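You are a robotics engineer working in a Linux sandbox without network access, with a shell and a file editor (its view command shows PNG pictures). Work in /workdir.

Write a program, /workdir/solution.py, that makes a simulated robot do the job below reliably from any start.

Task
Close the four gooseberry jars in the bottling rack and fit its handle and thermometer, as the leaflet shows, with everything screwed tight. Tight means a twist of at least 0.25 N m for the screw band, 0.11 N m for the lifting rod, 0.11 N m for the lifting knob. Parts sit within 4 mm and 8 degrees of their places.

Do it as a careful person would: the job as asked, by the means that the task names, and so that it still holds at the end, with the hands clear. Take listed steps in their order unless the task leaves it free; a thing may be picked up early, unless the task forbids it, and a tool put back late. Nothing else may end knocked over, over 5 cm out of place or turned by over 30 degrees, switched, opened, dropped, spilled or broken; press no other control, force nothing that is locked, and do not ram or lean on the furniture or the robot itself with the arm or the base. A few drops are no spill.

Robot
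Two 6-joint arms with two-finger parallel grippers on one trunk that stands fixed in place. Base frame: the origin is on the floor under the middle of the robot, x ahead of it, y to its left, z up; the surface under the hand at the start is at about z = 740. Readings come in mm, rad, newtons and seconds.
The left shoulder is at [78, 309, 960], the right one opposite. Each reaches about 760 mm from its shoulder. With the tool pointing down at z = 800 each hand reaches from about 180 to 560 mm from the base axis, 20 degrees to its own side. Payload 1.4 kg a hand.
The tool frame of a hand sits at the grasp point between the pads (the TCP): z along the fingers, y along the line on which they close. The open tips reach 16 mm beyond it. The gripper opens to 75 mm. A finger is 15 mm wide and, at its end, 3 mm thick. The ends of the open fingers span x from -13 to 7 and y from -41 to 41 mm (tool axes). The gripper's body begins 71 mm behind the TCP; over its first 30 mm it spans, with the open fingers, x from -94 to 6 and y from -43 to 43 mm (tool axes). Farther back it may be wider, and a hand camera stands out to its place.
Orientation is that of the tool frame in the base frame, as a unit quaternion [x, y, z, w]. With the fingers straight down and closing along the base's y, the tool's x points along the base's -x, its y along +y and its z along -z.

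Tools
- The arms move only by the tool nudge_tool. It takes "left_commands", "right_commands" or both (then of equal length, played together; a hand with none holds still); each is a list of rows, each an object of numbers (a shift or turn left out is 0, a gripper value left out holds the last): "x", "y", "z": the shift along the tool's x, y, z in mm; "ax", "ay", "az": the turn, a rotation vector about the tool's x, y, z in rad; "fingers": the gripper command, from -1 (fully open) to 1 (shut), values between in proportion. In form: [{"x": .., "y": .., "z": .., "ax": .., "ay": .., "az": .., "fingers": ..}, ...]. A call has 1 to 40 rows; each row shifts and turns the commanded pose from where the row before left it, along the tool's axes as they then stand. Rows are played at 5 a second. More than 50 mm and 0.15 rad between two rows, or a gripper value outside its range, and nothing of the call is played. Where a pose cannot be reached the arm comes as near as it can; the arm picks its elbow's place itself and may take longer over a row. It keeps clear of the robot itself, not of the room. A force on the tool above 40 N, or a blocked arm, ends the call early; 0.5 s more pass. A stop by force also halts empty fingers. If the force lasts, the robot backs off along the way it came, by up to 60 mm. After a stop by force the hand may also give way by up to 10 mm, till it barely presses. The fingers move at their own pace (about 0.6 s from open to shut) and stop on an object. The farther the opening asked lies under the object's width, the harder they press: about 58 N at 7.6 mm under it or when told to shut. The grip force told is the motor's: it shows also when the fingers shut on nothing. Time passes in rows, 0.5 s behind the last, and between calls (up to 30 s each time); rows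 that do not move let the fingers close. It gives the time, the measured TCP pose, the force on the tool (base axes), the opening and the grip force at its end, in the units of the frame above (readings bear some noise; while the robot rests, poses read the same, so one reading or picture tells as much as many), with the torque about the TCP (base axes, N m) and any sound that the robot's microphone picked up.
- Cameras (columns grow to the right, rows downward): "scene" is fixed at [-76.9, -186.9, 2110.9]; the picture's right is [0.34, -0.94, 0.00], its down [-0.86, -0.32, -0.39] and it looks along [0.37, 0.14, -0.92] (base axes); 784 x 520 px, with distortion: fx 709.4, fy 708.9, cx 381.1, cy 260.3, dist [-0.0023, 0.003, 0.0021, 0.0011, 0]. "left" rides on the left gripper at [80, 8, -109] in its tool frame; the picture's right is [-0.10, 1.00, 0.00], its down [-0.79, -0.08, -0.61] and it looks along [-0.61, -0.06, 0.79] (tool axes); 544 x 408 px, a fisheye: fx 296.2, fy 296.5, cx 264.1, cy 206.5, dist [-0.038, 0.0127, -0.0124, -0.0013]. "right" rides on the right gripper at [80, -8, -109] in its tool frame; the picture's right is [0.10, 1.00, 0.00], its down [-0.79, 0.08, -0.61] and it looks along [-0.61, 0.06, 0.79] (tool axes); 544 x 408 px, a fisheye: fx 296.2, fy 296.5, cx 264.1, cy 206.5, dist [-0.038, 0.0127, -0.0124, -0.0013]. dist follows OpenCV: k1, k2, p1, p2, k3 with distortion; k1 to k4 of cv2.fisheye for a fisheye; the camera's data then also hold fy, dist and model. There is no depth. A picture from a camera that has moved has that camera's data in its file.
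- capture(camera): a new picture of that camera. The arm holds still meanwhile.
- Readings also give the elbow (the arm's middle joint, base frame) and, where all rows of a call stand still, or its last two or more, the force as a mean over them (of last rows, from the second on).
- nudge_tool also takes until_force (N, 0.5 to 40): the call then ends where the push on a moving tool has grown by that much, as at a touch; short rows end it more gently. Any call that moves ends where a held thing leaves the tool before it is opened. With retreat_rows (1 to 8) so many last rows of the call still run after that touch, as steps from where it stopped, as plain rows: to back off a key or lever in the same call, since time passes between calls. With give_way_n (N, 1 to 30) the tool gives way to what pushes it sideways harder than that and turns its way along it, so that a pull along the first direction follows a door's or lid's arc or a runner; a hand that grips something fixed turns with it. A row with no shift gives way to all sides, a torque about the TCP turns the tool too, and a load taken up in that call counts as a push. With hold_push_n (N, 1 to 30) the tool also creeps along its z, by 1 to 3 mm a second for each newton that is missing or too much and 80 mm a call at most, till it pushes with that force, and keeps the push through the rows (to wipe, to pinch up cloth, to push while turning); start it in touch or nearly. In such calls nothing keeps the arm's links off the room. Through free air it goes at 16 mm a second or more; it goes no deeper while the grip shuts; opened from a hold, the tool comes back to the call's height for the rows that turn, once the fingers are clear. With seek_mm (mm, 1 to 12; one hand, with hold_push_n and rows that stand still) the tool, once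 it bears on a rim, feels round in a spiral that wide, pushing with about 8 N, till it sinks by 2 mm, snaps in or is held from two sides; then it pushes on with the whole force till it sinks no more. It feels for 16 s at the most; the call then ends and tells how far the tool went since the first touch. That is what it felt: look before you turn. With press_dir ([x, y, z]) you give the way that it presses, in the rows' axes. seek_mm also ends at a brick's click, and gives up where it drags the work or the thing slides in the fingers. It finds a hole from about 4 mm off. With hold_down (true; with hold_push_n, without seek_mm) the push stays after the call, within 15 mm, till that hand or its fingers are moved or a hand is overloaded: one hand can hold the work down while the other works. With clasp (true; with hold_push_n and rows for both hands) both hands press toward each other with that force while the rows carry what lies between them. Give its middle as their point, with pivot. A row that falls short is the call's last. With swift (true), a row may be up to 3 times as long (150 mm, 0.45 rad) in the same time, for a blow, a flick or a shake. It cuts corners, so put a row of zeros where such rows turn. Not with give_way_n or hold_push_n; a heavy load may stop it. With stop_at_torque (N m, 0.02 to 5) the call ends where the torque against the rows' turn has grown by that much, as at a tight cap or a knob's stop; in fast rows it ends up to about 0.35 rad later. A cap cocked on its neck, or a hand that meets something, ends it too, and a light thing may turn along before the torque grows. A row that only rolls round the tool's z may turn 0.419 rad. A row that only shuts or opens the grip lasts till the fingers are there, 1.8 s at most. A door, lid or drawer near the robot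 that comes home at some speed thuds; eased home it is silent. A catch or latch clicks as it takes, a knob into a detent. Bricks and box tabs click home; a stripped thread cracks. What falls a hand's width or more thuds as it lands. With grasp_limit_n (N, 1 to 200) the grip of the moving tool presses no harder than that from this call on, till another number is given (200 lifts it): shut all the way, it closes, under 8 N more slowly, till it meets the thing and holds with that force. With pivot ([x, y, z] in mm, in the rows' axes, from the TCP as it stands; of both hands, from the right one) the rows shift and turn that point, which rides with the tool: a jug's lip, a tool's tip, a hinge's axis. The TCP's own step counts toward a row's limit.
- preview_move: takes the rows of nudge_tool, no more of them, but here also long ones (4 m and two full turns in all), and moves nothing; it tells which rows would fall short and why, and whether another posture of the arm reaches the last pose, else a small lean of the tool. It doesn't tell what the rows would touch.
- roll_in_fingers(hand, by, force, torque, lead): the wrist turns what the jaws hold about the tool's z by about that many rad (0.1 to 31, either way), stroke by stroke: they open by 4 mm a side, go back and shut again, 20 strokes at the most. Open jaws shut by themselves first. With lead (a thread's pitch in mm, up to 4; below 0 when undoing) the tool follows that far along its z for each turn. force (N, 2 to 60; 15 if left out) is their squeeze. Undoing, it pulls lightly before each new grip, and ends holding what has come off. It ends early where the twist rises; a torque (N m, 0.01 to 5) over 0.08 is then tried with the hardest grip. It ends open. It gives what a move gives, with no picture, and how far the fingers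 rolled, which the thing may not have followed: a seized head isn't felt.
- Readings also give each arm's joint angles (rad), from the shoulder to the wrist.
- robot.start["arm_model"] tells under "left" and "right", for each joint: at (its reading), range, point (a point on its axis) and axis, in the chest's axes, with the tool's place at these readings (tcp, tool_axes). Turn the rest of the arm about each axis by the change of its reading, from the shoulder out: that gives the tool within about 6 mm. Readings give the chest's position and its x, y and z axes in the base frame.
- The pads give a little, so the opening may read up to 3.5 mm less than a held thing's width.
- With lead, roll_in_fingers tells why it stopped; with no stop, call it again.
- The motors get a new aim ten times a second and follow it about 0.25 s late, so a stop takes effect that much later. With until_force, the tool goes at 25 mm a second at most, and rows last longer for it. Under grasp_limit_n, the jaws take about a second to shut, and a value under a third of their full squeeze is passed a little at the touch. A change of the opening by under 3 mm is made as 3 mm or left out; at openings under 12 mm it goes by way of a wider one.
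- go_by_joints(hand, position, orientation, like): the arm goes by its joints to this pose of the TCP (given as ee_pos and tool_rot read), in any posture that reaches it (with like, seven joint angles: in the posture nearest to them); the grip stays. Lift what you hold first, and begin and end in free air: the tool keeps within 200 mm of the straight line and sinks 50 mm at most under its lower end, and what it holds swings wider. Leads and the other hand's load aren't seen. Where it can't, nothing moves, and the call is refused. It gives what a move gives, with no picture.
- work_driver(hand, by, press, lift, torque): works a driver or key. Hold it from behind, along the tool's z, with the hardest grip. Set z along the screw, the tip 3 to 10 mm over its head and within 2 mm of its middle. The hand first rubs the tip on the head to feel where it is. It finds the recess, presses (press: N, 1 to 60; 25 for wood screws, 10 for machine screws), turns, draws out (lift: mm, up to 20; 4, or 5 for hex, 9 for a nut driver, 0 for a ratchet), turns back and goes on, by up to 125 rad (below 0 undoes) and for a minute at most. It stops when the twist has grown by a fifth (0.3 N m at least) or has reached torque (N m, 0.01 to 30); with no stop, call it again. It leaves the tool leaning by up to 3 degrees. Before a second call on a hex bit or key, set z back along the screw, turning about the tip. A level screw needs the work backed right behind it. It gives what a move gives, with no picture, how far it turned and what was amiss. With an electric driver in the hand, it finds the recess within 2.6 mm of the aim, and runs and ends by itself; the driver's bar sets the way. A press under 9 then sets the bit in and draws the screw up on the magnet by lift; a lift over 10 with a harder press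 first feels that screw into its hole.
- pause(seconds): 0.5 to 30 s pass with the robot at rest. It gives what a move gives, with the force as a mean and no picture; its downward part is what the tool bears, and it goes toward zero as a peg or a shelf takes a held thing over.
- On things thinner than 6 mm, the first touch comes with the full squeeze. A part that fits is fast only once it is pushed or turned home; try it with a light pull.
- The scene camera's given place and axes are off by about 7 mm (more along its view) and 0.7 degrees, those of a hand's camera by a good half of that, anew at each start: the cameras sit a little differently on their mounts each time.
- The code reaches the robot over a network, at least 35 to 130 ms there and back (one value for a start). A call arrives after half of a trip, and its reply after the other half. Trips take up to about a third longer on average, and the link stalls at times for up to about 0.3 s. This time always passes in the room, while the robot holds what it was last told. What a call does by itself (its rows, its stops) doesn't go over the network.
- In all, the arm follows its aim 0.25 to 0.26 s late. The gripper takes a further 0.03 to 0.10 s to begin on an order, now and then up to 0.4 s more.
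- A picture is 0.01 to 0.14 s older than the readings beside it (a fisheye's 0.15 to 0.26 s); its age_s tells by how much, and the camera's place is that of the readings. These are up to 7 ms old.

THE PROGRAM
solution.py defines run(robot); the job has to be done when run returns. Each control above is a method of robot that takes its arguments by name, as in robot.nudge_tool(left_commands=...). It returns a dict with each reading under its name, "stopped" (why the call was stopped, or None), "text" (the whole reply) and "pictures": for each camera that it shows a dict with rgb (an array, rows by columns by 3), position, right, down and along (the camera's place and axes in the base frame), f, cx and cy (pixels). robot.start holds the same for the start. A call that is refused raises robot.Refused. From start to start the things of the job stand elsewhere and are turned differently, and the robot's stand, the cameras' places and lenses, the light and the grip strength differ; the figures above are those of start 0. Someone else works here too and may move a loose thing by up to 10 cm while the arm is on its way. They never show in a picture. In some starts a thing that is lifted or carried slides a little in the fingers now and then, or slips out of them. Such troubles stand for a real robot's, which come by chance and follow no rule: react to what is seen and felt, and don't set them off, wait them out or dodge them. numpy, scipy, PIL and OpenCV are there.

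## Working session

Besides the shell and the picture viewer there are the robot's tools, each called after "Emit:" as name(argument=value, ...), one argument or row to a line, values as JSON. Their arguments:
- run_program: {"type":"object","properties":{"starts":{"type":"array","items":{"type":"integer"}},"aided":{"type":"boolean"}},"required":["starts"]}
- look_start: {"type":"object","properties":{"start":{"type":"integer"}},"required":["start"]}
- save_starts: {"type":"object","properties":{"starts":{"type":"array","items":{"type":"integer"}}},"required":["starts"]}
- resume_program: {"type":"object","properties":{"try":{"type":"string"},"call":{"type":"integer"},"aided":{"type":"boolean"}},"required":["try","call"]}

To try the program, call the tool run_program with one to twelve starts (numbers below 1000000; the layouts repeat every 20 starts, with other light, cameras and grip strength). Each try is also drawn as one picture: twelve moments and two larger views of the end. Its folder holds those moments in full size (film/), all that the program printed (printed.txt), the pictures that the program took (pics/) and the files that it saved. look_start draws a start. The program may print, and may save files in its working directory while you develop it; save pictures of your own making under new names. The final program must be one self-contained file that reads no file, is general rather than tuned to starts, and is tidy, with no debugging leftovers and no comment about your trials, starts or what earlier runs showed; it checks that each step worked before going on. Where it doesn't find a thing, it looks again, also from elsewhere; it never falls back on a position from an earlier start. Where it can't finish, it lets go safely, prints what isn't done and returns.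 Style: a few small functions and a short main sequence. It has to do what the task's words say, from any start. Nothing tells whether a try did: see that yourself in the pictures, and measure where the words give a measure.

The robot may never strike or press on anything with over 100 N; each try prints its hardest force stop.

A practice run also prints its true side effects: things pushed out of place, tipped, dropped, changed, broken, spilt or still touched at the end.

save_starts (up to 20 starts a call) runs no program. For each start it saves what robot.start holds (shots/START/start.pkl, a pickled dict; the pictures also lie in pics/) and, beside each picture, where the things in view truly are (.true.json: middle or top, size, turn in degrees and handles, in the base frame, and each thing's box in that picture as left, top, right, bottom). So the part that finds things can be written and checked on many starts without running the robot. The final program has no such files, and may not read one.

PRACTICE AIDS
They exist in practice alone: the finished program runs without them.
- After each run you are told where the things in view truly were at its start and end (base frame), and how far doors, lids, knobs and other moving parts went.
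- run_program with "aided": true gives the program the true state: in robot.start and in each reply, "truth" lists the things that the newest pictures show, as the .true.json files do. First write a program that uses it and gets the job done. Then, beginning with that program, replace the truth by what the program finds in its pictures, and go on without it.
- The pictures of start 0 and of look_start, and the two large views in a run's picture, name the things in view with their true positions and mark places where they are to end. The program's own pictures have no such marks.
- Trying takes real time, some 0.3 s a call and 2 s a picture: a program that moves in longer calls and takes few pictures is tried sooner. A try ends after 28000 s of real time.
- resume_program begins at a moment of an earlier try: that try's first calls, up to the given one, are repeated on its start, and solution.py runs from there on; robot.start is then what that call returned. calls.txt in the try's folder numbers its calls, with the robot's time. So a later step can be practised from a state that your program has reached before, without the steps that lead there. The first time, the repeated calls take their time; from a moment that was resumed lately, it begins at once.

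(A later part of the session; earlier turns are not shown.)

```bash
cd /workdir; cat src/e_parts.py src/c_hand.py src/b_arm.py
```

```text
# ---------------------------------------------------------------- the parts' shapes

ANY = np.zeros(3)
RED = np.array([1, -1, 0.0]) / 1.4


class Kind:
    """A part as a stack of cylinders (radius, bottom, top), with its tint against wood and other marked edges.

    Above the height smooth the stack stands for a rounded shape, of which only the silhouette shows.
    It may be found with any of its leans (degrees); rests tells at which leans it may be let go, and how it then settles.
    A slender part either stands upright or lies, and is easily knocked over."""

    def __init__(self, name, stack, **traits):
        self.name, self.stack = name, np.array(stack, float)
        self.tint, self.marks, self.smooth, self.rests, self.slender = ANY, None, np.inf, {0: 0}, False
        vars(self).update(traits, bulk=np.array(traits.get("bulk", stack), float))
        self.radius, self.length = self.bulk[:, 0].max(), self.bulk[-1, 2]
        self.hull = np.vstack([radius * compass(12) + z * UP for radius, *ends in self.bulk for z in ends])
        self.size = len(self.outline(np.array([100, 0, 200])).points)

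    def crosses(self, points, rays):
        """Whether rays from points run into the stack."""
        radius, bottom, top = self.stack.T[:, :, None]
        square, half = (rays[:, :2] ** 2).sum(1) + 1e-9, (points * rays)[:, :2].sum(1)
        root = half ** 2 - square * ((points[:, :2] ** 2).sum(1) - (radius - 0.1) ** 2)
        side = (-half + np.sqrt(np.maximum(root, 0)) * [[[-1]], [[1]]]) / square
        ends = (np.array([bottom + 0.1, top - 0.1]) - points[:, 2]) / (rays[:, 2] + 1e-9)
        return (np.minimum(side[1], ends.max(0)) > np.maximum(np.maximum(side[0], ends.min(0)), 0) + 1e-6).any(0)

    def outline(self, eye):
        """The edges that show from an eye (in the part's frame)."""
        rows = []
        for radius, bottom, top in self.stack:
            out = compass(int(radius * 1.6) + 8)
            rows += [np.hstack([radius * out + z * UP, np.cross(UP, out), out + up * UP]) for z, up in ((bottom, -1), (top, 1))]
            graze = np.arccos(min(radius / (np.hypot(*eye[:2]) + 1e-9), 1))
            for angle in np.arctan2(eye[1], eye[0]) + np.array([-graze, graze]):
                out = np.array([np.cos(angle), np.sin(angle), 0])
                rows += [np.r_[radius * out + z * UP, UP, out] for z in np.arange(bottom + 2, top - 1, 4 / np.sin(graze + 0.01))]
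        points, along, across = np.split(np.vstack(rows), 3, 1)
        sight = unit(eye - points)
        outer = ~self.crosses(points, -sight)
        edges = Edges(points, along, across, -self.tint * outer[:, None])
        edges = edges[~self.crosses(points, sight) & (outer | (points[:, 2] < self.smooth))]
        return edges + self.marks(eye) if self.marks else edges


def opening(radius, height, change, side=1):
    """Marks for a hole in a part's top (side 1) or bottom (side -1)."""
    edges = circle(height * UP, radius, change, int(radius * 1.6) + 8)
    return lambda eye: edges[:None if side * (eye[2] - height) > 15 else 0]


def flats(eye):
    """Marks for the jar's six sides."""
    edges = hexagon(0 * UP, 26, ANY) + hexagon(48 * UP, 26, ANY)
    edges = edges[facing(edges, eye) > 0]
    out = np.repeat(compass(6), 8, 0)
    corners = Edges(30 * out + np.tile(np.linspace(4, 44, 8), 6)[:, None] * UP, UP, np.cross(UP, out), ANY)
    return edges + corners[(unit(eye * [1, 1, 0]) * out).sum(1) > -0.45]


def neck(eye):
    """Marks for the jar's neck, and for its contents, which show through the glass only from the side."""
    aside, steep = unit(np.cross(UP, eye)), unit(eye - 30 * UP)[2]
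    lines = [(21.8, 55, 68, 4)] + [(22.2, 4, 40, 9)] * int(abs(steep) < 0.75)
    sides = [segment(radius * out + low * UP, radius * out + high * UP, out, ANY, count)
             for radius, low, high, count in lines for out in (aside, -aside)]
    base = circle(4 * UP, 22, ANY, 40)
    return sum(sides, circle(68.8 * UP, 21.6, ANY, 44) + base[(steep < 0.6) & ((eye[2] < 0) | (base.points[:, :2] @ eye[:2] > 0))])


JAR = Kind("jar", [(22, 47.6, 48), (12.8, 48, 61.1)], tint=-RED, marks=neck, bulk=[(28, 0, 48), (21.7, 48, 73)],
           count=4, middle=30, leans=(0, 14, 90, 110), rests={0: 0, 90: 90})
RING = Kind("ring", [(21.9, 0, 3.5)], tint=RED, marks=opening(16.7, 3.5, RED), count=4, middle=2, leans=(0, 25))
LID = Kind("lid", [(20.9, 7.3, 11.2), (11.6, 11.2, 20.8)], tint=-RED, bulk=[(12.5, 0, 7), (21.5, 7, 11), (12, 11, 22)],
           count=4, middle=12, leans=(0, 25))
BAND = Kind("band", [(25.5, 0, 19.5)], marks=opening(14.7, 20.5, BRIGHT), count=4, middle=15, leans=(0, 15))
THERMOMETER = Kind("thermometer", [(6.8, 47.5, 124.3), (8.1, 124.3, 141.4)], bulk=[(6.85, 0, 124.3), (8.1, 124.3, 141.4)],
                   count=1, middle=133, leans=(0,), rests={0: 0, 90: 90}, slender=True)
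ROD = Kind("rod", [(7.9, 0, 14.5), (6, 14.5, 87), (9.85, 87, 109), (3.7, 109, 120.8)], count=1, middle=112, leans=(0,),
           rests={0: 0, 90: 90}, slender=True)
KNOB = Kind("knob", [(10.6, 0, 16), (18.4, 16, 28), (15, 28.3, 30), (11, 28.3, 31.6), (6, 28.3, 33)], smooth=28.1,
            marks=opening(4.2, 0, BRIGHT, -1), count=1, middle=20, leans=(0, 180, 90, 62), rests={0: 0, 90: 90, 105: 90})
KINDS = (JAR, RING, LID, BAND, THERMOMETER, ROD, KNOB)

FLATS = Kind("flats", [(22, 3, 47.5)], marks=flats)
HOLDER = Kind("holder", [(17, 0, 31)], middle=15)
PUCK = Kind("puck", [(19.5, -12, 0), (16, 0, 4)], middle=0)
POCKET = Kind("pocket", [(33, 0, RIM)], middle=14)
TUBE = Kind("sleeve", [(10, 6, 50)], marks=opening(7, 50, BRIGHT), middle=50)
LEAFLET = Kind("leaflet", [(260, 0, 265)], middle=0)
STUD = Kind("stud", [(8, 6, 19.5), (3.7, 19.5, 33)], middle=33)


# ---------------------------------------------------------------- the hand's shape

# Slices of a finger: z, the x of its slanted edge, its thickness. Its straight edge is at x = 6.
FINGER = np.array([[15.5, -4.2, 2.6], [8, -11.5, 4], [0, -19, 5.4], [-11, -29, 7.4], [-20, -37.5, 11.3], [-30, -47, 15.5],
                   [-40, -60, 19.7], [-52, -92, 23], [-66, -94, 24]])


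def finger_slices(width, side):
    """Corners of each slice of one finger, in the tool's frame."""
    return np.array([[[x, side * (width / 2 + y), z] for x in (6, back) for y in (0, thick)] for z, back, thick in FINGER])


def block(xs, ys, zs):
    return np.array(list(itertools.product(xs, ys, zs)), float)


def hand_shape(width):
    """Points over the fingers, the gripper's body, the camera and the wrist, in the tool's frame."""
    fingers = np.concatenate([finger_slices(width, side) for side in (-1, 1)]).reshape(-1, 2, 2, 3)
    between = [fingers[:, 0] + share * (fingers[:, 1] - fingers[:, 0]) for share in np.linspace(0, 1, 5)]
    camera = block(*[(-15, 0, 15)] * 3) @ turn([0, -0.66, 0]).T + [80, 0, -109]
    return np.vstack([np.reshape(between, (-1, 3)), block(range(-94, 7, 20), range(-50, 51, 20), [-64]),
                      camera + [0, 8, 0], camera - [0, 8, 0], block([22, 40, 58], [-16, 0, 16], [-108]),
                      block([6], range(-42, 43, 21), [-80, -100]),
                      block([-90, -44, 0], [-42, 0, 42], [-90, -120, -160, -200, -240])])


def hand_points(poses, shape):
    return shape @ np.swapaxes(poses[..., :3, :3], -1, -2) + poses[..., None, :3, 3]


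def hide(view, points, margin):
    """Take the hull of some points out of the view's free pixels."""
    hull = cv2.convexHull(np.int32(np.round(view.pixels(points))))
    cv2.fillConvexPoly(view.free, hull, 0)
    cv2.polylines(view.free, [hull], True, 0, 2 * margin)


def hide_hand(view, width):
    for side in (-1, 1):
        slices = carry(view.tool, finger_slices(width, side))
        for index in range(len(slices) - 1):
            hide(view, slices[index:index + 2].reshape(-1, 3), 3 + index // 2)
    for y in range(-50, 50, 20):
        hide(view, carry(view.tool, block([-94, 6], [y, y + 20], [-63, -80, -100, -130])), 6)


def finger_outline(eye):
    """The open fingers' silhouette."""
    corners = np.array([[6, 16, -31.6], [6, 7.4, -11], [6, 2.6, 15.5], [6, 0, 15.5], [-4.2, 0, 15.6], [-46, 0, -30]])
    sides = [(0, 1, 0, 10), (0, 1, 0, 14), (0, 0, 1, 3), (0, -1, 0, 4), (0, -1, 0, 24)]
    edges = [segment(*(corners[i:i + 2] + [0, OPEN / 2, 0]) * mirror, np.multiply(side[:3], mirror), BRIGHT, side[3])
             for mirror in ([1, 1, 1], [1, -1, 1]) for i, side in enumerate(sides)]
    return sum(edges[1:], edges[0])


def seat_camera(chain, views):
    """Work out how the camera sits on the hand from where the fingers show in all its views."""
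    view = copy.copy(views[0])
    view.rgb, view.pose, view.free = np.median([v.rgb for v in views], 0), chain.mount, np.ones_like(view.free)
    edges, shifts = finger_outline(None), block(*[range(-16, 17, 2)] * 3)
    moved, normals = view.pixels(edges.points + shifts[:, None]), edges.drawn(view, np.eye(4))[1]
    steps = step_sizes(view.colours(moved + 2 * normals) - view.colours(moved - 2 * normals), edges.change)
    start = frame(shifts[np.tanh(steps / 40).mean(1).argmax()])
    fit = fit_pose([view], start, finger_outline, [4, 4, 4, 0.3, 0.3, 0.3], (6, 4, 3, 2, 2), pivot=view.eye)
    if fit.share < 0.5:
        raise Trouble("a camera does not see its fingers")
    chain.seat = inverse(fit.pose) @ chain.mount


# ---------------------------------------------------------------- arms

JOINTS = [0, 1, 3, 4, 5, 6]
PLAY = np.radians([0.14, 0.02, 0.02, 0.02, 0.05, 0.02])
DRAG = np.array([1.5, 4, 2, 1.5, 1.5, 1.5]) * 1e-3
STILL = np.array([1.2, 1.5, 2.5, 4, 4, 4]) * 1e-3
ROW_KEYS = ("x", "y", "z", "ax", "ay", "az")
OPEN = 75.0
STRAIGHT, BENT = 0.48, 0.87  # the elbow's limit, and the angle under which the hand swings on after a move

# A chain's errors: joint offsets, the camera's seat, the joints' give under weight, a shift of the whole.
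ERROR_MEAN = np.r_[np.radians([0, -1.35, 0, 0, 0, 0]), np.zeros(6), np.radians([0.08, 0.09, 0.52, 0.62]), np.zeros(3)]
ERROR_SPREAD = np.r_[np.radians([0.6, 0.6, 0.6, 3, 2, 2.7]), [0.3] * 3, np.radians([0.22] * 3),
                     np.radians([0.02, 0.03, 0.06, 0.08]), [6.0] * 3]
TIPS = np.array([3.0, 0, 10])


def turns(axis, angles):
    """Rotation matrices about one axis."""
    cross = np.cross(np.eye(3), axis)
    angles = np.asarray(angles)[..., None, None]
    return np.eye(3) + np.sin(angles) * cross + (1 - np.cos(angles)) * (cross @ cross)


def angle_about(axis, a, b):
    return np.arctan2(np.cross(a, b) @ axis, (a * b).sum(-1) - (a @ axis) * (b @ axis))


def apply(matrices, vectors):
    return (matrices @ vectors[..., None])[..., 0]


class Chain:
    """An arm's kinematics, as read and as they truly are."""

    def __init__(self, start, side):
        model, chest = start["arm_model"][side], np.array(start["chest position"])
        self.rest = np.array(model["at"])[JOINTS]
        self.low, self.high = np.array(model["range"])[JOINTS].T
        self.low[2] = STRAIGHT
        self.points = np.array(model["point"])[JOINTS] + chest
        self.axes = unit(np.array(model["axis"])[JOINTS])
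        self.tool = frame(model["tcp"] + chest, squared(np.transpose(model["tool_axes"])))
        self.seat = self.mount = inverse(self.tool) @ camera_pose(start["pictures"][side])
        self.wrist = self.points[4] + self.axes[4] * ((self.points[5] - self.points[4]) @ self.axes[4])
        self.errors = ERROR_MEAN.copy()

    def links(self, angles):
        """Tool poses, and each joint's place and axis, for one or many postures."""
        axes, origin = np.eye(3), np.zeros(3)
        places, lines = [], []
        for j, (point, axis) in enumerate(zip(self.points, self.axes)):
            place = origin + axes @ point
            axes = axes @ turns(axis, angles[..., j] - self.rest[j])
            origin = place - axes @ point
            places.append(origin + axes @ point)
            lines.append(axes @ axis)
        return frame(origin, axes) @ self.tool, np.stack(places, -2), np.stack(lines, -2)

    def solve(self, poses):
        """Joint angles for one or many tool poses, and how far they keep from their ends (below 0: out of reach)."""
        moved = poses @ inverse(self.tool)
        base, shoulder, elbow, hinge = self.points[:4]
        first, side, fifth, sixth = self.axes[[0, 1, 4, 5]]
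        wrist = apply(moved[..., :3, :3], self.wrist) + moved[..., :3, 3]
        swing = angle_about(first, self.wrist - base, wrist - base)
        back = turns(first, -swing)
        wrist, axes = apply(back, wrist - base) + base, back @ moved[..., :3, :3]
        sway = np.arcsin(np.clip((axes @ sixth) @ side, -1, 1)) - np.arcsin(sixth @ side)
        sway = sway * np.sign(np.cross(fifth, sixth) @ side)
        pitch = angle_about(side, turns(fifth, sway) @ sixth, axes @ sixth)
        roll = angle_about(sixth, fifth, (turns(fifth, -sway) @ turns(side, -pitch) @ axes) @ fifth)
        span = wrist - turns(side, pitch) @ (self.wrist - hinge) - shoulder
        upper, fore = elbow - shoulder, hinge - elbow
        cosine = ((span * span).sum(-1) - upper @ upper - fore @ fore) / (2 * np.sqrt((upper @ upper) * (fore @ fore)))
        bend = np.arccos(np.clip(cosine, -1, 1)) - angle_about(side, upper, fore)
        lift = angle_about(side, upper + turns(side, bend) @ fore, span)
        angles = self.rest + np.stack([swing, lift, bend, pitch - lift - bend, sway, roll], -1)
        angles = wrapped(angles - (self.low + self.high) / 2, 2 * np.pi) + (self.low + self.high) / 2
        return angles, np.minimum(angles - self.low, self.high - angles).min(-1)

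    def twist(self, angles, errors):
        """How far the joints truly stand from their readings."""
        tool, places, lines = self.links(angles)
        centres = np.concatenate([(places[..., 1:3, :] + places[..., 2:4, :]) / 2, places[..., 4:, :],
                                  (tool @ [-40, 0, -110, 1])[..., None, :3]], -2)
        weights = np.array([15, 14, 4.5, 4, 8]) * 1e-3
        twist = np.zeros(angles.shape) + errors[:6]
        for j in range(1, 5):
            lever = weights[j - 1:] @ (centres[..., j - 1:, :] - places[..., j:j + 1, :])
            twist[..., j] += errors[11 + j] * (np.cross(UP, lever) * lines[..., j, :]).sum(-1)
        return twist

    def shift(self, errors):
        """The readings are about right where the hand works, whatever the joints' offsets."""
        return errors[16:] + self.tool[:3, 3] - self.links(self.rest + self.twist(self.rest, errors))[0][:3, 3]

    def true_tool(self, angles, errors=None):
        errors = self.errors if errors is None else errors
        return shifted(self.links(angles + self.twist(angles, errors))[0], self.shift(errors))

    def true_mount(self, errors=None):
        return nudged(frame(TIPS), (self.errors if errors is None else errors)[6:12]) @ shifted(self.seat, -TIPS)

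    def readings_for(self, poses):
        """The joint readings at which the tool truly has these poses, and the room left to the joints' ends."""
        angles = self.solve(shifted(poses, -self.shift(self.errors)))[0]
        angles = angles - self.twist(angles, self.errors)
        reached = np.abs(self.true_tool(angles) - poses)[..., :3, 3].max(-1) < 1
        return angles, np.where(reached, self.solve(self.links(angles)[0])[1], -1)


def line(start, end, step=30.0, swing=6.0):
    """Poses along a straight move, at most step mm and swing degrees apart."""
    whole = gap(start, end)
    count = int(max(np.linalg.norm(whole[:3]) / step, np.degrees(np.linalg.norm(whole[3:])) / swing)) + 1
    return np.array([nudged(start, whole * (i + 1) / count) for i in range(count)])


def grip_command(width):
    return float(np.clip(1 - 2 * width / OPEN, -1, 1))


class Arm:
    """One arm, moved and read in true poses. Its aim leads the joints by their sag and their drag."""

    def __init__(self, robot, side):
        self.robot, self.side, self.chain = robot, side, Chain(robot.start, side)
        self.angles, self.slack, self.sag, self.way = self.chain.rest, np.zeros(6), np.zeros(6), np.zeros(6)
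        self.outward, self.tried = np.sign(self.chain.points[0, 1]), []
        self.load = self.hold = self.held = self.clamped = self.unsure = None
        self.note(robot.start)
        self.aim = self.read

    def note(self, reply):
        self.reply = reply
        self.width, self.force = reply[self.side + "_gripper_width"], np.array(reply[self.side + "_contact_force"])
        self.note_pose(frame(reply[self.side + "_ee_pos"], Rotation.from_quat(reply[self.side + "_tool_rot"]).as_matrix()))

    def note_pose(self, read):
        self.read = read
        self.pass_by(self.chain.solve(read)[0])

    def pass_by(self, angles):
        """Follow the play in the gears as the motors go to new angles."""
        self.slack = np.clip(self.slack - (angles - self.angles), -PLAY, PLAY)
        self.angles = angles

    @property
    def pose(self):
        return self.chain.true_tool(self.angles + self.slack)

    def check_grip(self):
        if abs(self.width - self.clamped) > 3:
            raise Trouble(f"the {self.load.kind.name} has slipped")

    def send(self, rows, **options):
        """Play rows; where the robot has moved the aim itself, take the aim anew from the readings."""
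        self.note(self.robot.nudge_tool(**{self.side + "_commands": rows}, **options))
        halted = bool(self.reply["stopped"]) or "out of reach" in self.reply["text"]
        if halted:
            self.aim = self.read
        return not halted

    def rows_to(self, goals):
        rows = []
        for goal in goals:
            for pose in line(self.aim, goal, 49, 8.4):
                step = inverse(self.aim) @ pose
                rows.append(dict(zip(ROW_KEYS, np.r_[step[:3, 3], turn_of(step)].tolist())))
                self.aim = pose
        return rows

    def follow_angles(self, postures, width=None, rest=0, **options):
        """Go through postures, a row each; False if the robot stopped short."""
        aims = []
        for last, posture in zip([self.angles + self.slack, *postures], postures):
            self.way = np.where(np.abs(posture - last) > STILL, np.sign(posture - last), self.way)
            aims.append(posture + self.sag + self.way * (DRAG + PLAY))
        elbows = np.minimum(np.vstack([self.angles, postures])[-8:, 2], BENT)
        rest += int(min(35 * np.ptp(elbows), 10)) if rest else 0
        rows = self.rows_to(self.chain.links(np.array(aims))[0]) + [{"x": 0.0} for _ in range(rest)]
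        if width is not None:
            rows[0]["fingers"] = grip_command(width)
        for angles in postures[:-1] if np.abs(postures[-1] - self.angles).max() > 0.1 else ():
            self.pass_by(angles)
        return all(self.send(rows[i:i + 40], **options) for i in range(0, len(rows), 40))

    def postures(self, poses):
        angles, room = self.chain.readings_for(np.asarray(poses))
        if room.min() < -0.02:
            raise Trouble(f"the {self.side} hand cannot reach {np.round(poses[-1][:3, 3])}")
        return angles

    def follow(self, poses, **options):
        return self.follow_angles(self.postures(poses), **options)

    def glide(self, pose, step=30.0, **options):
        """Move in a straight line."""
        return self.follow(line(self.pose, pose, step), **options)

    def swing_path(self, start, end):
        """Postures from one to another, easing in and out."""
        poses = self.chain.links(np.linspace(start, end, 5))[0]
        steps = np.array([gap(a, b) for a, b in zip(poses, poses[1:])])
        count = int(max(np.linalg.norm(steps[:, :3], axis=1).sum() / 36, np.linalg.norm(steps[:, 3:], axis=1).sum() / 0.115)) + 2
        pace = np.minimum(np.minimum(np.arange(count) + 0.6, count - 0.4 - np.arange(count)), 1.5)
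        return start + np.cumsum(pace)[:, None] / pace.sum() * (end - start)

    def swing(self, pose, **options):
        """Move by the joints."""
        return self.follow_angles(self.swing_path(self.angles, self.postures([pose])[0]), **options)

    def trim(self):
        """In free air: learn the sag from how far the joints trail their aim."""
        trail = self.chain.solve(self.aim)[0] - self.angles - self.slack - self.way * (DRAG + PLAY)
        self.sag = np.clip((self.sag + trail) / 2, -0.06, 0.06)

    def settle(self, pose, within=0.7, tries=5):
        """Correct the aim till the hand rests at a pose in free air; small errors of the wrist are left to the big joints."""
        for _ in range(tries):
            miss = gap(self.pose, pose)
            if np.linalg.norm(miss[:3]) < within and np.linalg.norm(miss[3:]) < 0.015:
                break
            self.trim()
            now = self.angles + self.slack
            tool, places, lines = self.chain.links(now)
            sweep = np.cross(lines, tool[:3, 3] - places).T
            move = self.postures([pose])[0] - now
            spared = np.where(np.abs(move[3:]) < 0.006, move[3:], 0)
            self.follow_angles([now + move + np.r_[np.linalg.solve(sweep[:, :3], sweep[:, 3:] @ spared), -spared]], rest=1)

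    def lower(self, poses):
        """Go through poses in free air and correct the aim at each: joints that are on the move follow best."""
        for pose in poses:
            for _ in range(2):
                self.trim()
                self.glide(pose, step=7, rest=1)
                if self.pose[2, 3] < pose[2, 3] + 7:
                    break
            else:
                self.glide(over(self.pose, 25), step=10, rest=1)
                raise Blocked(f"the {self.side} hand has met something on its way down")
        self.trim()

    def shape(self, width=OPEN):
        """Points over the hand and what it holds."""
        return np.vstack([hand_shape(self.width), carry(self.held, self.load.kind.hull)]) if self.load else hand_shape(width)

    def grip(self, width, **options):
        """Set the fingers and wait for them."""
        self.send([{"fingers": grip_command(width)}, {"x": 0.0}], **options)

    def wait(self, seconds):
        self.note(self.robot.pause(seconds=seconds))

    def look(self):
        picture = self.robot.capture(camera=self.side)["pictures"][self.side]
        self.note_pose(camera_pose(picture) @ inverse(self.chain.mount))
        view = View(picture, self.chain, self.angles + self.slack)
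        hide_hand(view, self.width)
        return view
```

```bash
cd /workdir; cat src/f_find.py
```

```text
# ---------------------------------------------------------------- finding the parts

def doubled(directions):
    x, y = np.moveaxis(directions, -1, 0)
    return np.stack([x * x - y * y, 2 * x * y], -1)


def grain(colours, sharpness=0):
    """The direction of the edges in a picture as a doubled angle, up to 1 in size."""
    slopes = np.stack([cv2.Sobel(np.log(colours + 20), -1, 1 - k, k) / 8 for k in (0, 1)], 3)
    angles = doubled(slopes).sum(2)
    size = np.linalg.norm(angles, axis=2) + 1e-9
    return angles * ((size / maximum_filter(size, 3)) ** sharpness / (size + 0.0015))[..., None]


def hues(view, pixels):
    """How much redder and how much bluer than the view's wood some pixels are."""
    wood = view.pixels(table_grid(20, TABLE, view.eye * [0, 1, 0] + [480, 0, 0], (150, 200)))
    ratios = [np.log(view.colours(p) + 12) @ np.float32([[1, 0], [-1, -1], [0, 1]]) for p in (pixels, wood[view.shows(wood)])]
    return np.moveaxis(ratios[0] - np.median(ratios[1], 0), -1, 0) if len(ratios[1]) else np.zeros((2, *pixels.shape[:-1]))


def roundness(view, pixels):
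    return grain(view.colours(pixels))


def greenness(view, pixels):
    red, blue = hues(view, pixels)
    return (np.clip((-red - 0.45 * blue - 0.08) / 0.15, 0, 1) * (red > -0.24))[..., None]


def redness(view, pixels):
    return np.clip(hues(view, pixels)[0] - 0.4, 0, 0.5)[..., None]


def red_lines(view, pixels):
    red = np.float32(hues(view, pixels)[0])
    return np.clip(red - np.maximum(cv2.blur(red, (15, 15)), 0) - 0.1, 0, 0.25)[..., None] * 4


def greyness(view, pixels):
    return np.clip(hues(view, pixels)[1], 0, 0.3)[..., None]


def steepness(view, pixels):
    colours = cv2.GaussianBlur(np.log(view.colours(pixels) + 20), (0, 0), 2.2)
    return np.sqrt(sum(cv2.Sobel(colours, -1, 1 - k, k) ** 2 for k in (0, 1)).sum(2, keepdims=True))


def mosaic(views, cue, height):
    """A grid over the table at a height, and what the views together show of a cue there."""
    grid = table_grid(2, TABLE + height, (500, 0), (300, 680))
    total, weight = 0, 0.3
    for view in views:
        pixels = view.pixels(grid)
        trust = cv2.erode(np.float32(view.shows(pixels)), None, iterations=5 if cue is steepness else 1)
        trust = trust * (300 / np.linalg.norm(grid - view.eye, axis=2)) ** 3
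        total, weight = total + trust[..., None] * cue(view, pixels), weight + trust
    return grid, total / weight[..., None]


def places(views, cue, height, inner, outer):
    """Places at a height where the views agree on a cue between two radii, the plainest first."""
    grid, shown = mosaic(views, cue, height)
    around = table_grid(2, 0, (0, 0), (outer, outer))[..., 1::-1]
    radius = np.linalg.norm(around, axis=2, keepdims=True)
    kernel = (radius >= inner) * (radius <= outer) / (radius + 4)
    kernel = kernel / kernel.sum() * (doubled(unit(around)) if cue is roundness else 1)
    score = sum(cv2.filter2D(shown[..., k], -1, kernel[..., k]) for k in range(shown.shape[2]))
    peaks = (score == maximum_filter(score, outer + 1)) & (score > 0.01)
    return sorted(zip(score[peaks], grid[peaks]), key=lambda peak: -peak[0])[:60]


def bars(views):
    """Places and directions of grey bars on the table, such as a lying rod makes, the plainest first."""
    (grid, edges), grey = mosaic(views, roundness, 16), mosaic(views, greyness, 16)[1][..., 0]
    around, ways, scores = table_grid(2, 0, (0, 0), (50, 50)), compass(36)[:18], []
    for way, aside in zip(ways, np.cross(UP, ways)):
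        strips = [(np.abs(around @ way) < 50) * (np.abs(around @ aside - offset) < 6) for offset in (0, -19, 19)]
        shown = grey + edges @ doubled(aside[1::-1]) / 10
        middle, *flanks = (cv2.filter2D(shown, -1, strip / strip.sum()) for strip in strips)
        scores.append(middle - np.maximum(*flanks))
    score = np.max(scores, 0) * (np.abs(grid[..., 1]) < 620)
    peaks = (score == maximum_filter(score, 31)) & (score > 0.04)
    order = np.argsort(-score[peaks])[:5]
    return zip(score[peaks][order], grid[peaks][order], ways[np.argmax(scores, 0)[peaks][order]])


def find_leaflet(views):
    """The leaflet, by the edge at which its white sheet stands on the table."""
    grid, white = mosaic(views, greyness, 0)
    around, trials = table_grid(2, 0, (0, 0), (110, 230)), []
    for yaw in range(-24, 25, 2):
        behind, along, _ = np.moveaxis(around @ spin(yaw), -1, 0)
        kernel = np.sign(behind) * (np.abs(behind) < 16) * (np.abs(along) < 210)
        score = cv2.filter2D(white[..., 0], -1, kernel / np.abs(kernel).sum()) * (grid[..., 0] > 500)
        trials.append((score.max(), frame(grid.reshape(-1, 3)[score.argmax()], spin(yaw))))
    return Leaflet(LEAFLET, best_of(trials)[1])


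def plain_spots(views):
    """Places in front of the robot round which no edge of a board or of anything else shows."""
    grid, shown = mosaic(views, steepness, 5)
    edges = cv2.dilate(np.float32(shown), cv2.getStructuringElement(cv2.MORPH_ELLIPSE, (35, 35)))[::10, ::10]
    spots = grid[::10, ::10]
    near = (np.abs(spots[..., 0] - 420) < 150) & (np.abs(spots[..., 1]) < 480)
    return spots[near & (edges < np.percentile(edges[near], 25))]


def tint_at(views, place):
    """How much redder and bluer a place is than what lies around it."""
    rings = [place + np.vstack([r * compass(24) for r in radii]) for radii in ((7, 13, 17, 19), (36, 46, 56))]
    return np.mean([hues(v, v.pixels(rings[0])).mean(1) - np.median(hues(v, v.pixels(rings[1])), 1) for v in views], 0)


def nearest_views(views, place, count):
    around = place + 25 * compass(6)
    showing = [view for view in views if view.shows(view.pixels(around)).sum() > 4]
    return sorted(showing, key=lambda view: np.linalg.norm(view.eye - place))[:count]


def crowding(points, normals):
    """How many edge points lie along with each one; edges that fall together in a picture count once."""
    apart = points[:, None] - points
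    return np.exp(-(apart * normals).sum(2) ** 2 / 4 - (apart ** 2).sum(2) / 25).sum(1)


def rim_of(pixels, count=40):
    """Evenly spaced pixels round the hull of some others."""
    corners = cv2.convexHull(np.float32(pixels))[:, 0]
    corners = np.vstack([corners, corners[:1]])
    lengths = np.r_[0, np.cumsum(np.linalg.norm(np.diff(corners, axis=0), axis=1))]
    return np.stack([np.interp(np.arange(count) / count * lengths[-1], lengths, side) for side in corners.T], 1)


CONTENTS = [np.vstack([(radius + grown) * compass(12) + (z + grown * end) * UP for radius, z, end in ((22, 4, -1), (22, 48, 1), (13, 61, 1))])
            for grown in (-4, 4)]


def green_contrast(view, pose, moves):
    """How much greener a view is just inside the outline of a jar's contents than just outside, for some moves in pixels."""
    inside, outside = (sample(view.green, rim_of(view.pixels(carry(pose, points))) + moves[:, :, None]).mean(2) for points in CONTENTS)
    return inside - 0.7 * outside


def slide(views, kind, pose, shifts=np.zeros((1, 3)), every=1):
    """How well the views show a part at a pose, for each of some shifts; a view may be 2 mm out."""
    total = np.zeros(len(shifts))
    for view in views:
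        edges = kind.outline(carry(inverse(pose), view.eye))[::every]
        middle = carry(pose, edges.points.mean(0))
        pitch = max(view.focal[0] / np.linalg.norm(middle - view.eye), 0.8)
        moves = (view.pixels(middle + shifts) - view.pixels(middle)) / pitch
        half = np.ceil(np.abs(moves).max(0)) + 2
        grid = pitch * table_grid(1, 0, (0, 0), half)[..., :2]
        pixels, normals = edges.drawn(view, pose)
        weights = np.minimum(2.8 / crowding(pixels / pitch, normals), every) / kind.size
        scores = np.tensordot(sample(view.grain, pixels + grid[:, :, None]), doubled(normals) * weights[:, None])
        scores -= 0.12 * view.shows(pixels) @ weights
        if kind is JAR:
            scores += 0.25 * green_contrast(view, pose, grid)
        if kind is THERMOMETER:
            scores -= 0.2 * np.maximum(1 - 6 * redness(view, view.pixels(carry(pose, kind.middle * UP)) + grid)[..., 0], 0)
        total = total + sample(np.float32(maximum_filter(scores, 3)), (moves + half)[:, ::-1])
    return total / max(len(views), 1)


def likeness(views, kind, pose):
    return slide(views, kind, pose)[0]


def plainness(views, kind, pose):
    """How sure it is that the views show a part at a pose: its edges run the right way and lie in the right place."""
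    share = fit_pose(views, pose, kind.outline, [0.3] * 6, (2,), kind.middle * UP).share
    return np.sqrt(max(likeness(views, kind, pose), 0) * share)


def attitudes(lean, lying=40):
    """Ways to stand or lie with this lean."""
    count = 1 if lean % 180 == 0 else lying if 45 < lean < 135 else 10
    return [spin(360 * i / count) @ turn([np.radians(lean), 0, 0]) for i in range(count)]


def resting(kind, axes, place, level):
    """The part's pose with its blob over a place and its lowest point on a level."""
    pose = frame(place - axes @ (kind.middle * UP), axes)
    return shifted(pose, (level - carry(pose, kind.hull)[:, 2].min()) * UP)


SHIFTS = block(np.arange(-14, 15, 2), np.arange(-14, 15, 2), np.arange(-12, 17, 2))
SMALL_SHIFTS = block(*[range(-4, 5, 2)] * 3)
STANDING = [2, 2, 0.5, 0.01, 0.01, 0.01]


def levelled(views, kind, poses):
    """Where a part nearly stands on the table, a board or a puck: its poses, fitted anew as standing there."""
    standing = {}
    for pose, level in itertools.product(poses, (TABLE, BOARD, PUCK_TOP)[:3 if kind is RING else 2]):
        if abs(level - pose[2, 3]) < 9 and lean(pose) < 35:
            standing.setdefault(level, resting(kind, spin(heading(pose)), carry(pose, kind.middle * UP), level))
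    return [fit_pose(views, pose, kind.outline, STANDING, (5, 4, 3, 2, 2)).pose for pose in standing.values()]


def best_shift(views, kind, pose, shifts):
    """The best score and pose of a part among some shifts of a pose."""
    scores = slide(views, kind, pose, shifts, 2)
    return scores.max(), shifted(pose, shifts[scores.argmax()])


def best_of(trials):
    return max(trials, key=lambda trial: trial[0])


def tipped(views, kind, pose):
    """A part's pose, tipped about its middle step by step while the views show it better."""
    best, middle = best_shift(views, kind, pose, SMALL_SHIFTS), frame(kind.length / 2 * UP)
    for step in np.array([11, 11, 11, 5, 5]) * min(1, 70 / kind.length):
        tips = [best[1] @ middle @ frame(axes=turn(np.radians(step) * axis)) @ inverse(middle) for axis in compass(4)]
        best = best_of([best] + [best_shift(views, kind, tip, SMALL_SHIFTS) for tip in tips])
    return best[1]


def fitted(views, kind, pose):
    """A part's pose, fitted from a rough one."""
    if kind.slender and lean(pose) < 35:
        pose, tilt = shifted(frame(carry(pose, kind.middle * UP)), -kind.middle * UP), 0.01
    else:
        pose, tilt = tipped(views, kind, pose), 8
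    return fit_pose(views, pose, kind.outline, [4, 4, 4, tilt, tilt, tilt], (5, 4, 3, 2), kind.middle * UP).pose


def best_match(views, kind, poses):
    """The best score and pose of a part near any of some poses; standing level is the likeliest."""
    if not views:
        return 0, poses[0]
    ranked = [pose for _, pose in sorted((best_shift(views, kind, pose, SHIFTS) for pose in poses), key=lambda trial: -trial[0])]
    leans = [round(lean(pose)) for pose in ranked]
    best = [pose for index, pose in enumerate(ranked) if index < 3 or leans[index] not in leans[:index]]
    poses = [fitted(views, kind, pose) for pose in best]
    trials = [(plainness(views, kind, pose), pose) for pose in poses + levelled(views, kind, sorted(best + poses, key=lean))]
    return max(trials, key=lambda trial: trial[0] * (1.22 if lean(trial[1]) < 0.1 else 1))


def starts(kind, place, level=TABLE + 8):
    """The ways in which a part may rest at a place."""
    return [resting(kind, axes, place, level) for lean in kind.leans for axes in attitudes(lean)]


class Thing:
    def __init__(self, kind, pose):
        self.kind, self.pose, self.doubts, self.troubles, self.misfit = kind, pose, 0, 0, False

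    @property
    def place(self):
        return carry(self.pose, self.kind.middle * UP)

    @property
    def top(self):
        return carry(self.pose, self.kind.hull)[:, 2].max()

    def covers(self, points):
        """How far points are outside the part (below 0: inside)."""
        local = carry(inverse(self.pose), points)[..., None, :]
        radius, bottom, top = self.kind.bulk.T
        out, over = np.hypot(local[..., 0], local[..., 1]) - radius, np.abs(local[..., 2] - (bottom + top) / 2) - (top - bottom) / 2
        return (np.hypot(np.maximum(out, 0), np.maximum(over, 0)) + np.minimum(np.maximum(out, over), 0)).min(-1)

    def crowds(self, kind, place):
        """Whether it leaves no room for a part of a kind to stand at a place."""
        own = self.kind is STANDS.get(kind, [None])[0]
        return not own and np.hypot(*(place - self.place)[:2]) < self.kind.radius + min(kind.radius - 4, 12)


class Leaflet(Thing):
    """A sheet that leans back from the table, with its stand behind it."""

    def covers(self, points):
        behind, along, up = np.moveaxis(carry(inverse(self.pose), points), -1, 0)
        return np.max([0.47 * up - 0.88 * behind, np.abs(along) - 210, up - 265], 0)

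    def crowds(self, kind, place):
        return self.covers(place) < 8


LOW = (roundness, 24, 8, 28)
SEARCHES = {  # where to look, how many places to try, and the limits of the tint there
    RING: ((red_lines, 18, 8, 26), 7, (0.03, -0.2), (1, 1)),
    LID: (LOW, 6, (-1, -0.12), (-0.07, 1)),
    BAND: (LOW, 7, (-0.1, -1), (1, 0.08)),
    JAR: ((greenness, 35, 0, 24), 6, (-1, -1), (0.15, 0.03)),
    THERMOMETER: ((redness, 143, 0, 10), 2, (-9, -9), (9, 9)),
    ROD: ((roundness, 118, 3, 12), 6, (-9, -9), (9, 9)),
    KNOB: (LOW, 10, (-0.08, -0.4), (0.3, 0.12))}


STANDS = {RING: (PUCK, PUCK_TOP), THERMOMETER: (HOLDER, BOARD)}


def in_rack(rack, place):
    return np.abs(carry(inverse(rack), place)[:2]).max() < 88


def find_fallen(views, kind, untried):
    """Scores and guesses for a slender part that has fallen over: the rod makes a grey bar, and the thermometer has a red cap."""
    if kind is ROD:
        guesses = [(strength, place, [frame(place + shift * axis, turn(np.cross(UP, axis) * np.pi / 2))
                                      for axis in (way, -way) for shift in (-85, -60, -35)]) for strength, place, way in bars(views)]
    else:
        guesses = [(strength, place, [frame(place, axes) @ frame(-kind.middle * UP) for axes in attitudes(lean)])
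                   for height, lean in ((15, 90), (45, 75), (75, 60), (105, 42))
                   for strength, place in [cap for cap in places(views, redness, height, 0, 10) if untried(kind, cap[1])][:2]]
    for strength, place, poses in guesses:
        score, pose = best_match(nearest_views(views, place, 4), kind, poses)
        yield score + strength, Thing(kind, pose)


def find_in_rack(views, kind, rack, taken):
    """Scores and guesses for a part that has fallen on a jar or between the jars."""
    for place in carry(rack, block([-47, 0, 47], [-47, 0, 47], [0])):
        tops = [other.top - 6 for other in taken if np.hypot(*(other.place - place)[:2]) < 9 and other.kind is not STUD]
        for level in [max(tops)] if tops else [TABLE + 15, TABLE + 43]:
            near = nearest_views(views, [*place[:2], level] + 10 * UP, 5)
            score, pose = best_match(near, kind, starts(kind, [*place[:2], level] + 0 * UP, level))
            thing = Thing(kind, pose)
            if score > 0.2 and all(np.linalg.norm(thing.place - other.place) > 25 for other in taken if other.kind is kind):
                yield score, thing


def find_things(views, rack, wanted, taken, ruled_out):
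    """The wanted number of each kind, as far as the views show them away from places taken and from false finds.

    Parts of a kind that has gone missing are also looked for where they may have fallen."""
    maps, things = functools.cache(lambda cue: places(views, *cue)), []

    def untried(kind, place):
        return all(np.linalg.norm((place - other.place) * [1, 1, 0.25]) > 12 for other in ruled_out if other.kind is kind) and not any(
            other.crowds(kind, place) for other in taken if other.kind is LEAFLET)

    def vacant(kind, place):
        return untried(kind, place) and not in_rack(rack, place) and not any(other.crowds(kind, place) for other in things + taken)

    def lacking(kind):
        return sum(thing.kind is kind for thing in things) < wanted[kind]

    def accept(thing, test):
        if lacking(thing.kind) and test(thing.kind, thing.place):
            things.append(thing)

    for kind, (cue, tries, low, high) in SEARCHES.items():
        trials = []
        for strength, place in maps(cue) if wanted[kind] else []:
            near = nearest_views(views, place, 8) if vacant(kind, place) else []
            if near and np.all((low < tint_at(near, place)) & (tint_at(near, place) < high)):
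                score, pose = best_match(near[:5], kind, starts(kind, place))
                trials.append((score + strength / 2, Thing(kind, pose), vacant))
                if score > 0.36:
                    accept(*trials[-1][1:])
            if len(trials) == tries or not lacking(kind):
                break
        sure = sum(score > 0.37 for score, _, _ in trials) >= wanted[kind]
        if lacking(kind) and any(other.kind is kind for other in ruled_out) and (kind.slender or not sure):
            fallen = find_fallen(views, kind, untried) if kind.slender else find_in_rack(views, kind, rack, things + taken)
            trials += [(*trial, untried) for trial in fallen]
        for score, thing, test in sorted(trials, key=lambda trial: -trial[0]):
            if score > 0.1:
                accept(thing, test)
        taken = taken + [Thing(HOLDER, thing.pose) for thing in things if thing.kind is kind is THERMOMETER]
    return things
```

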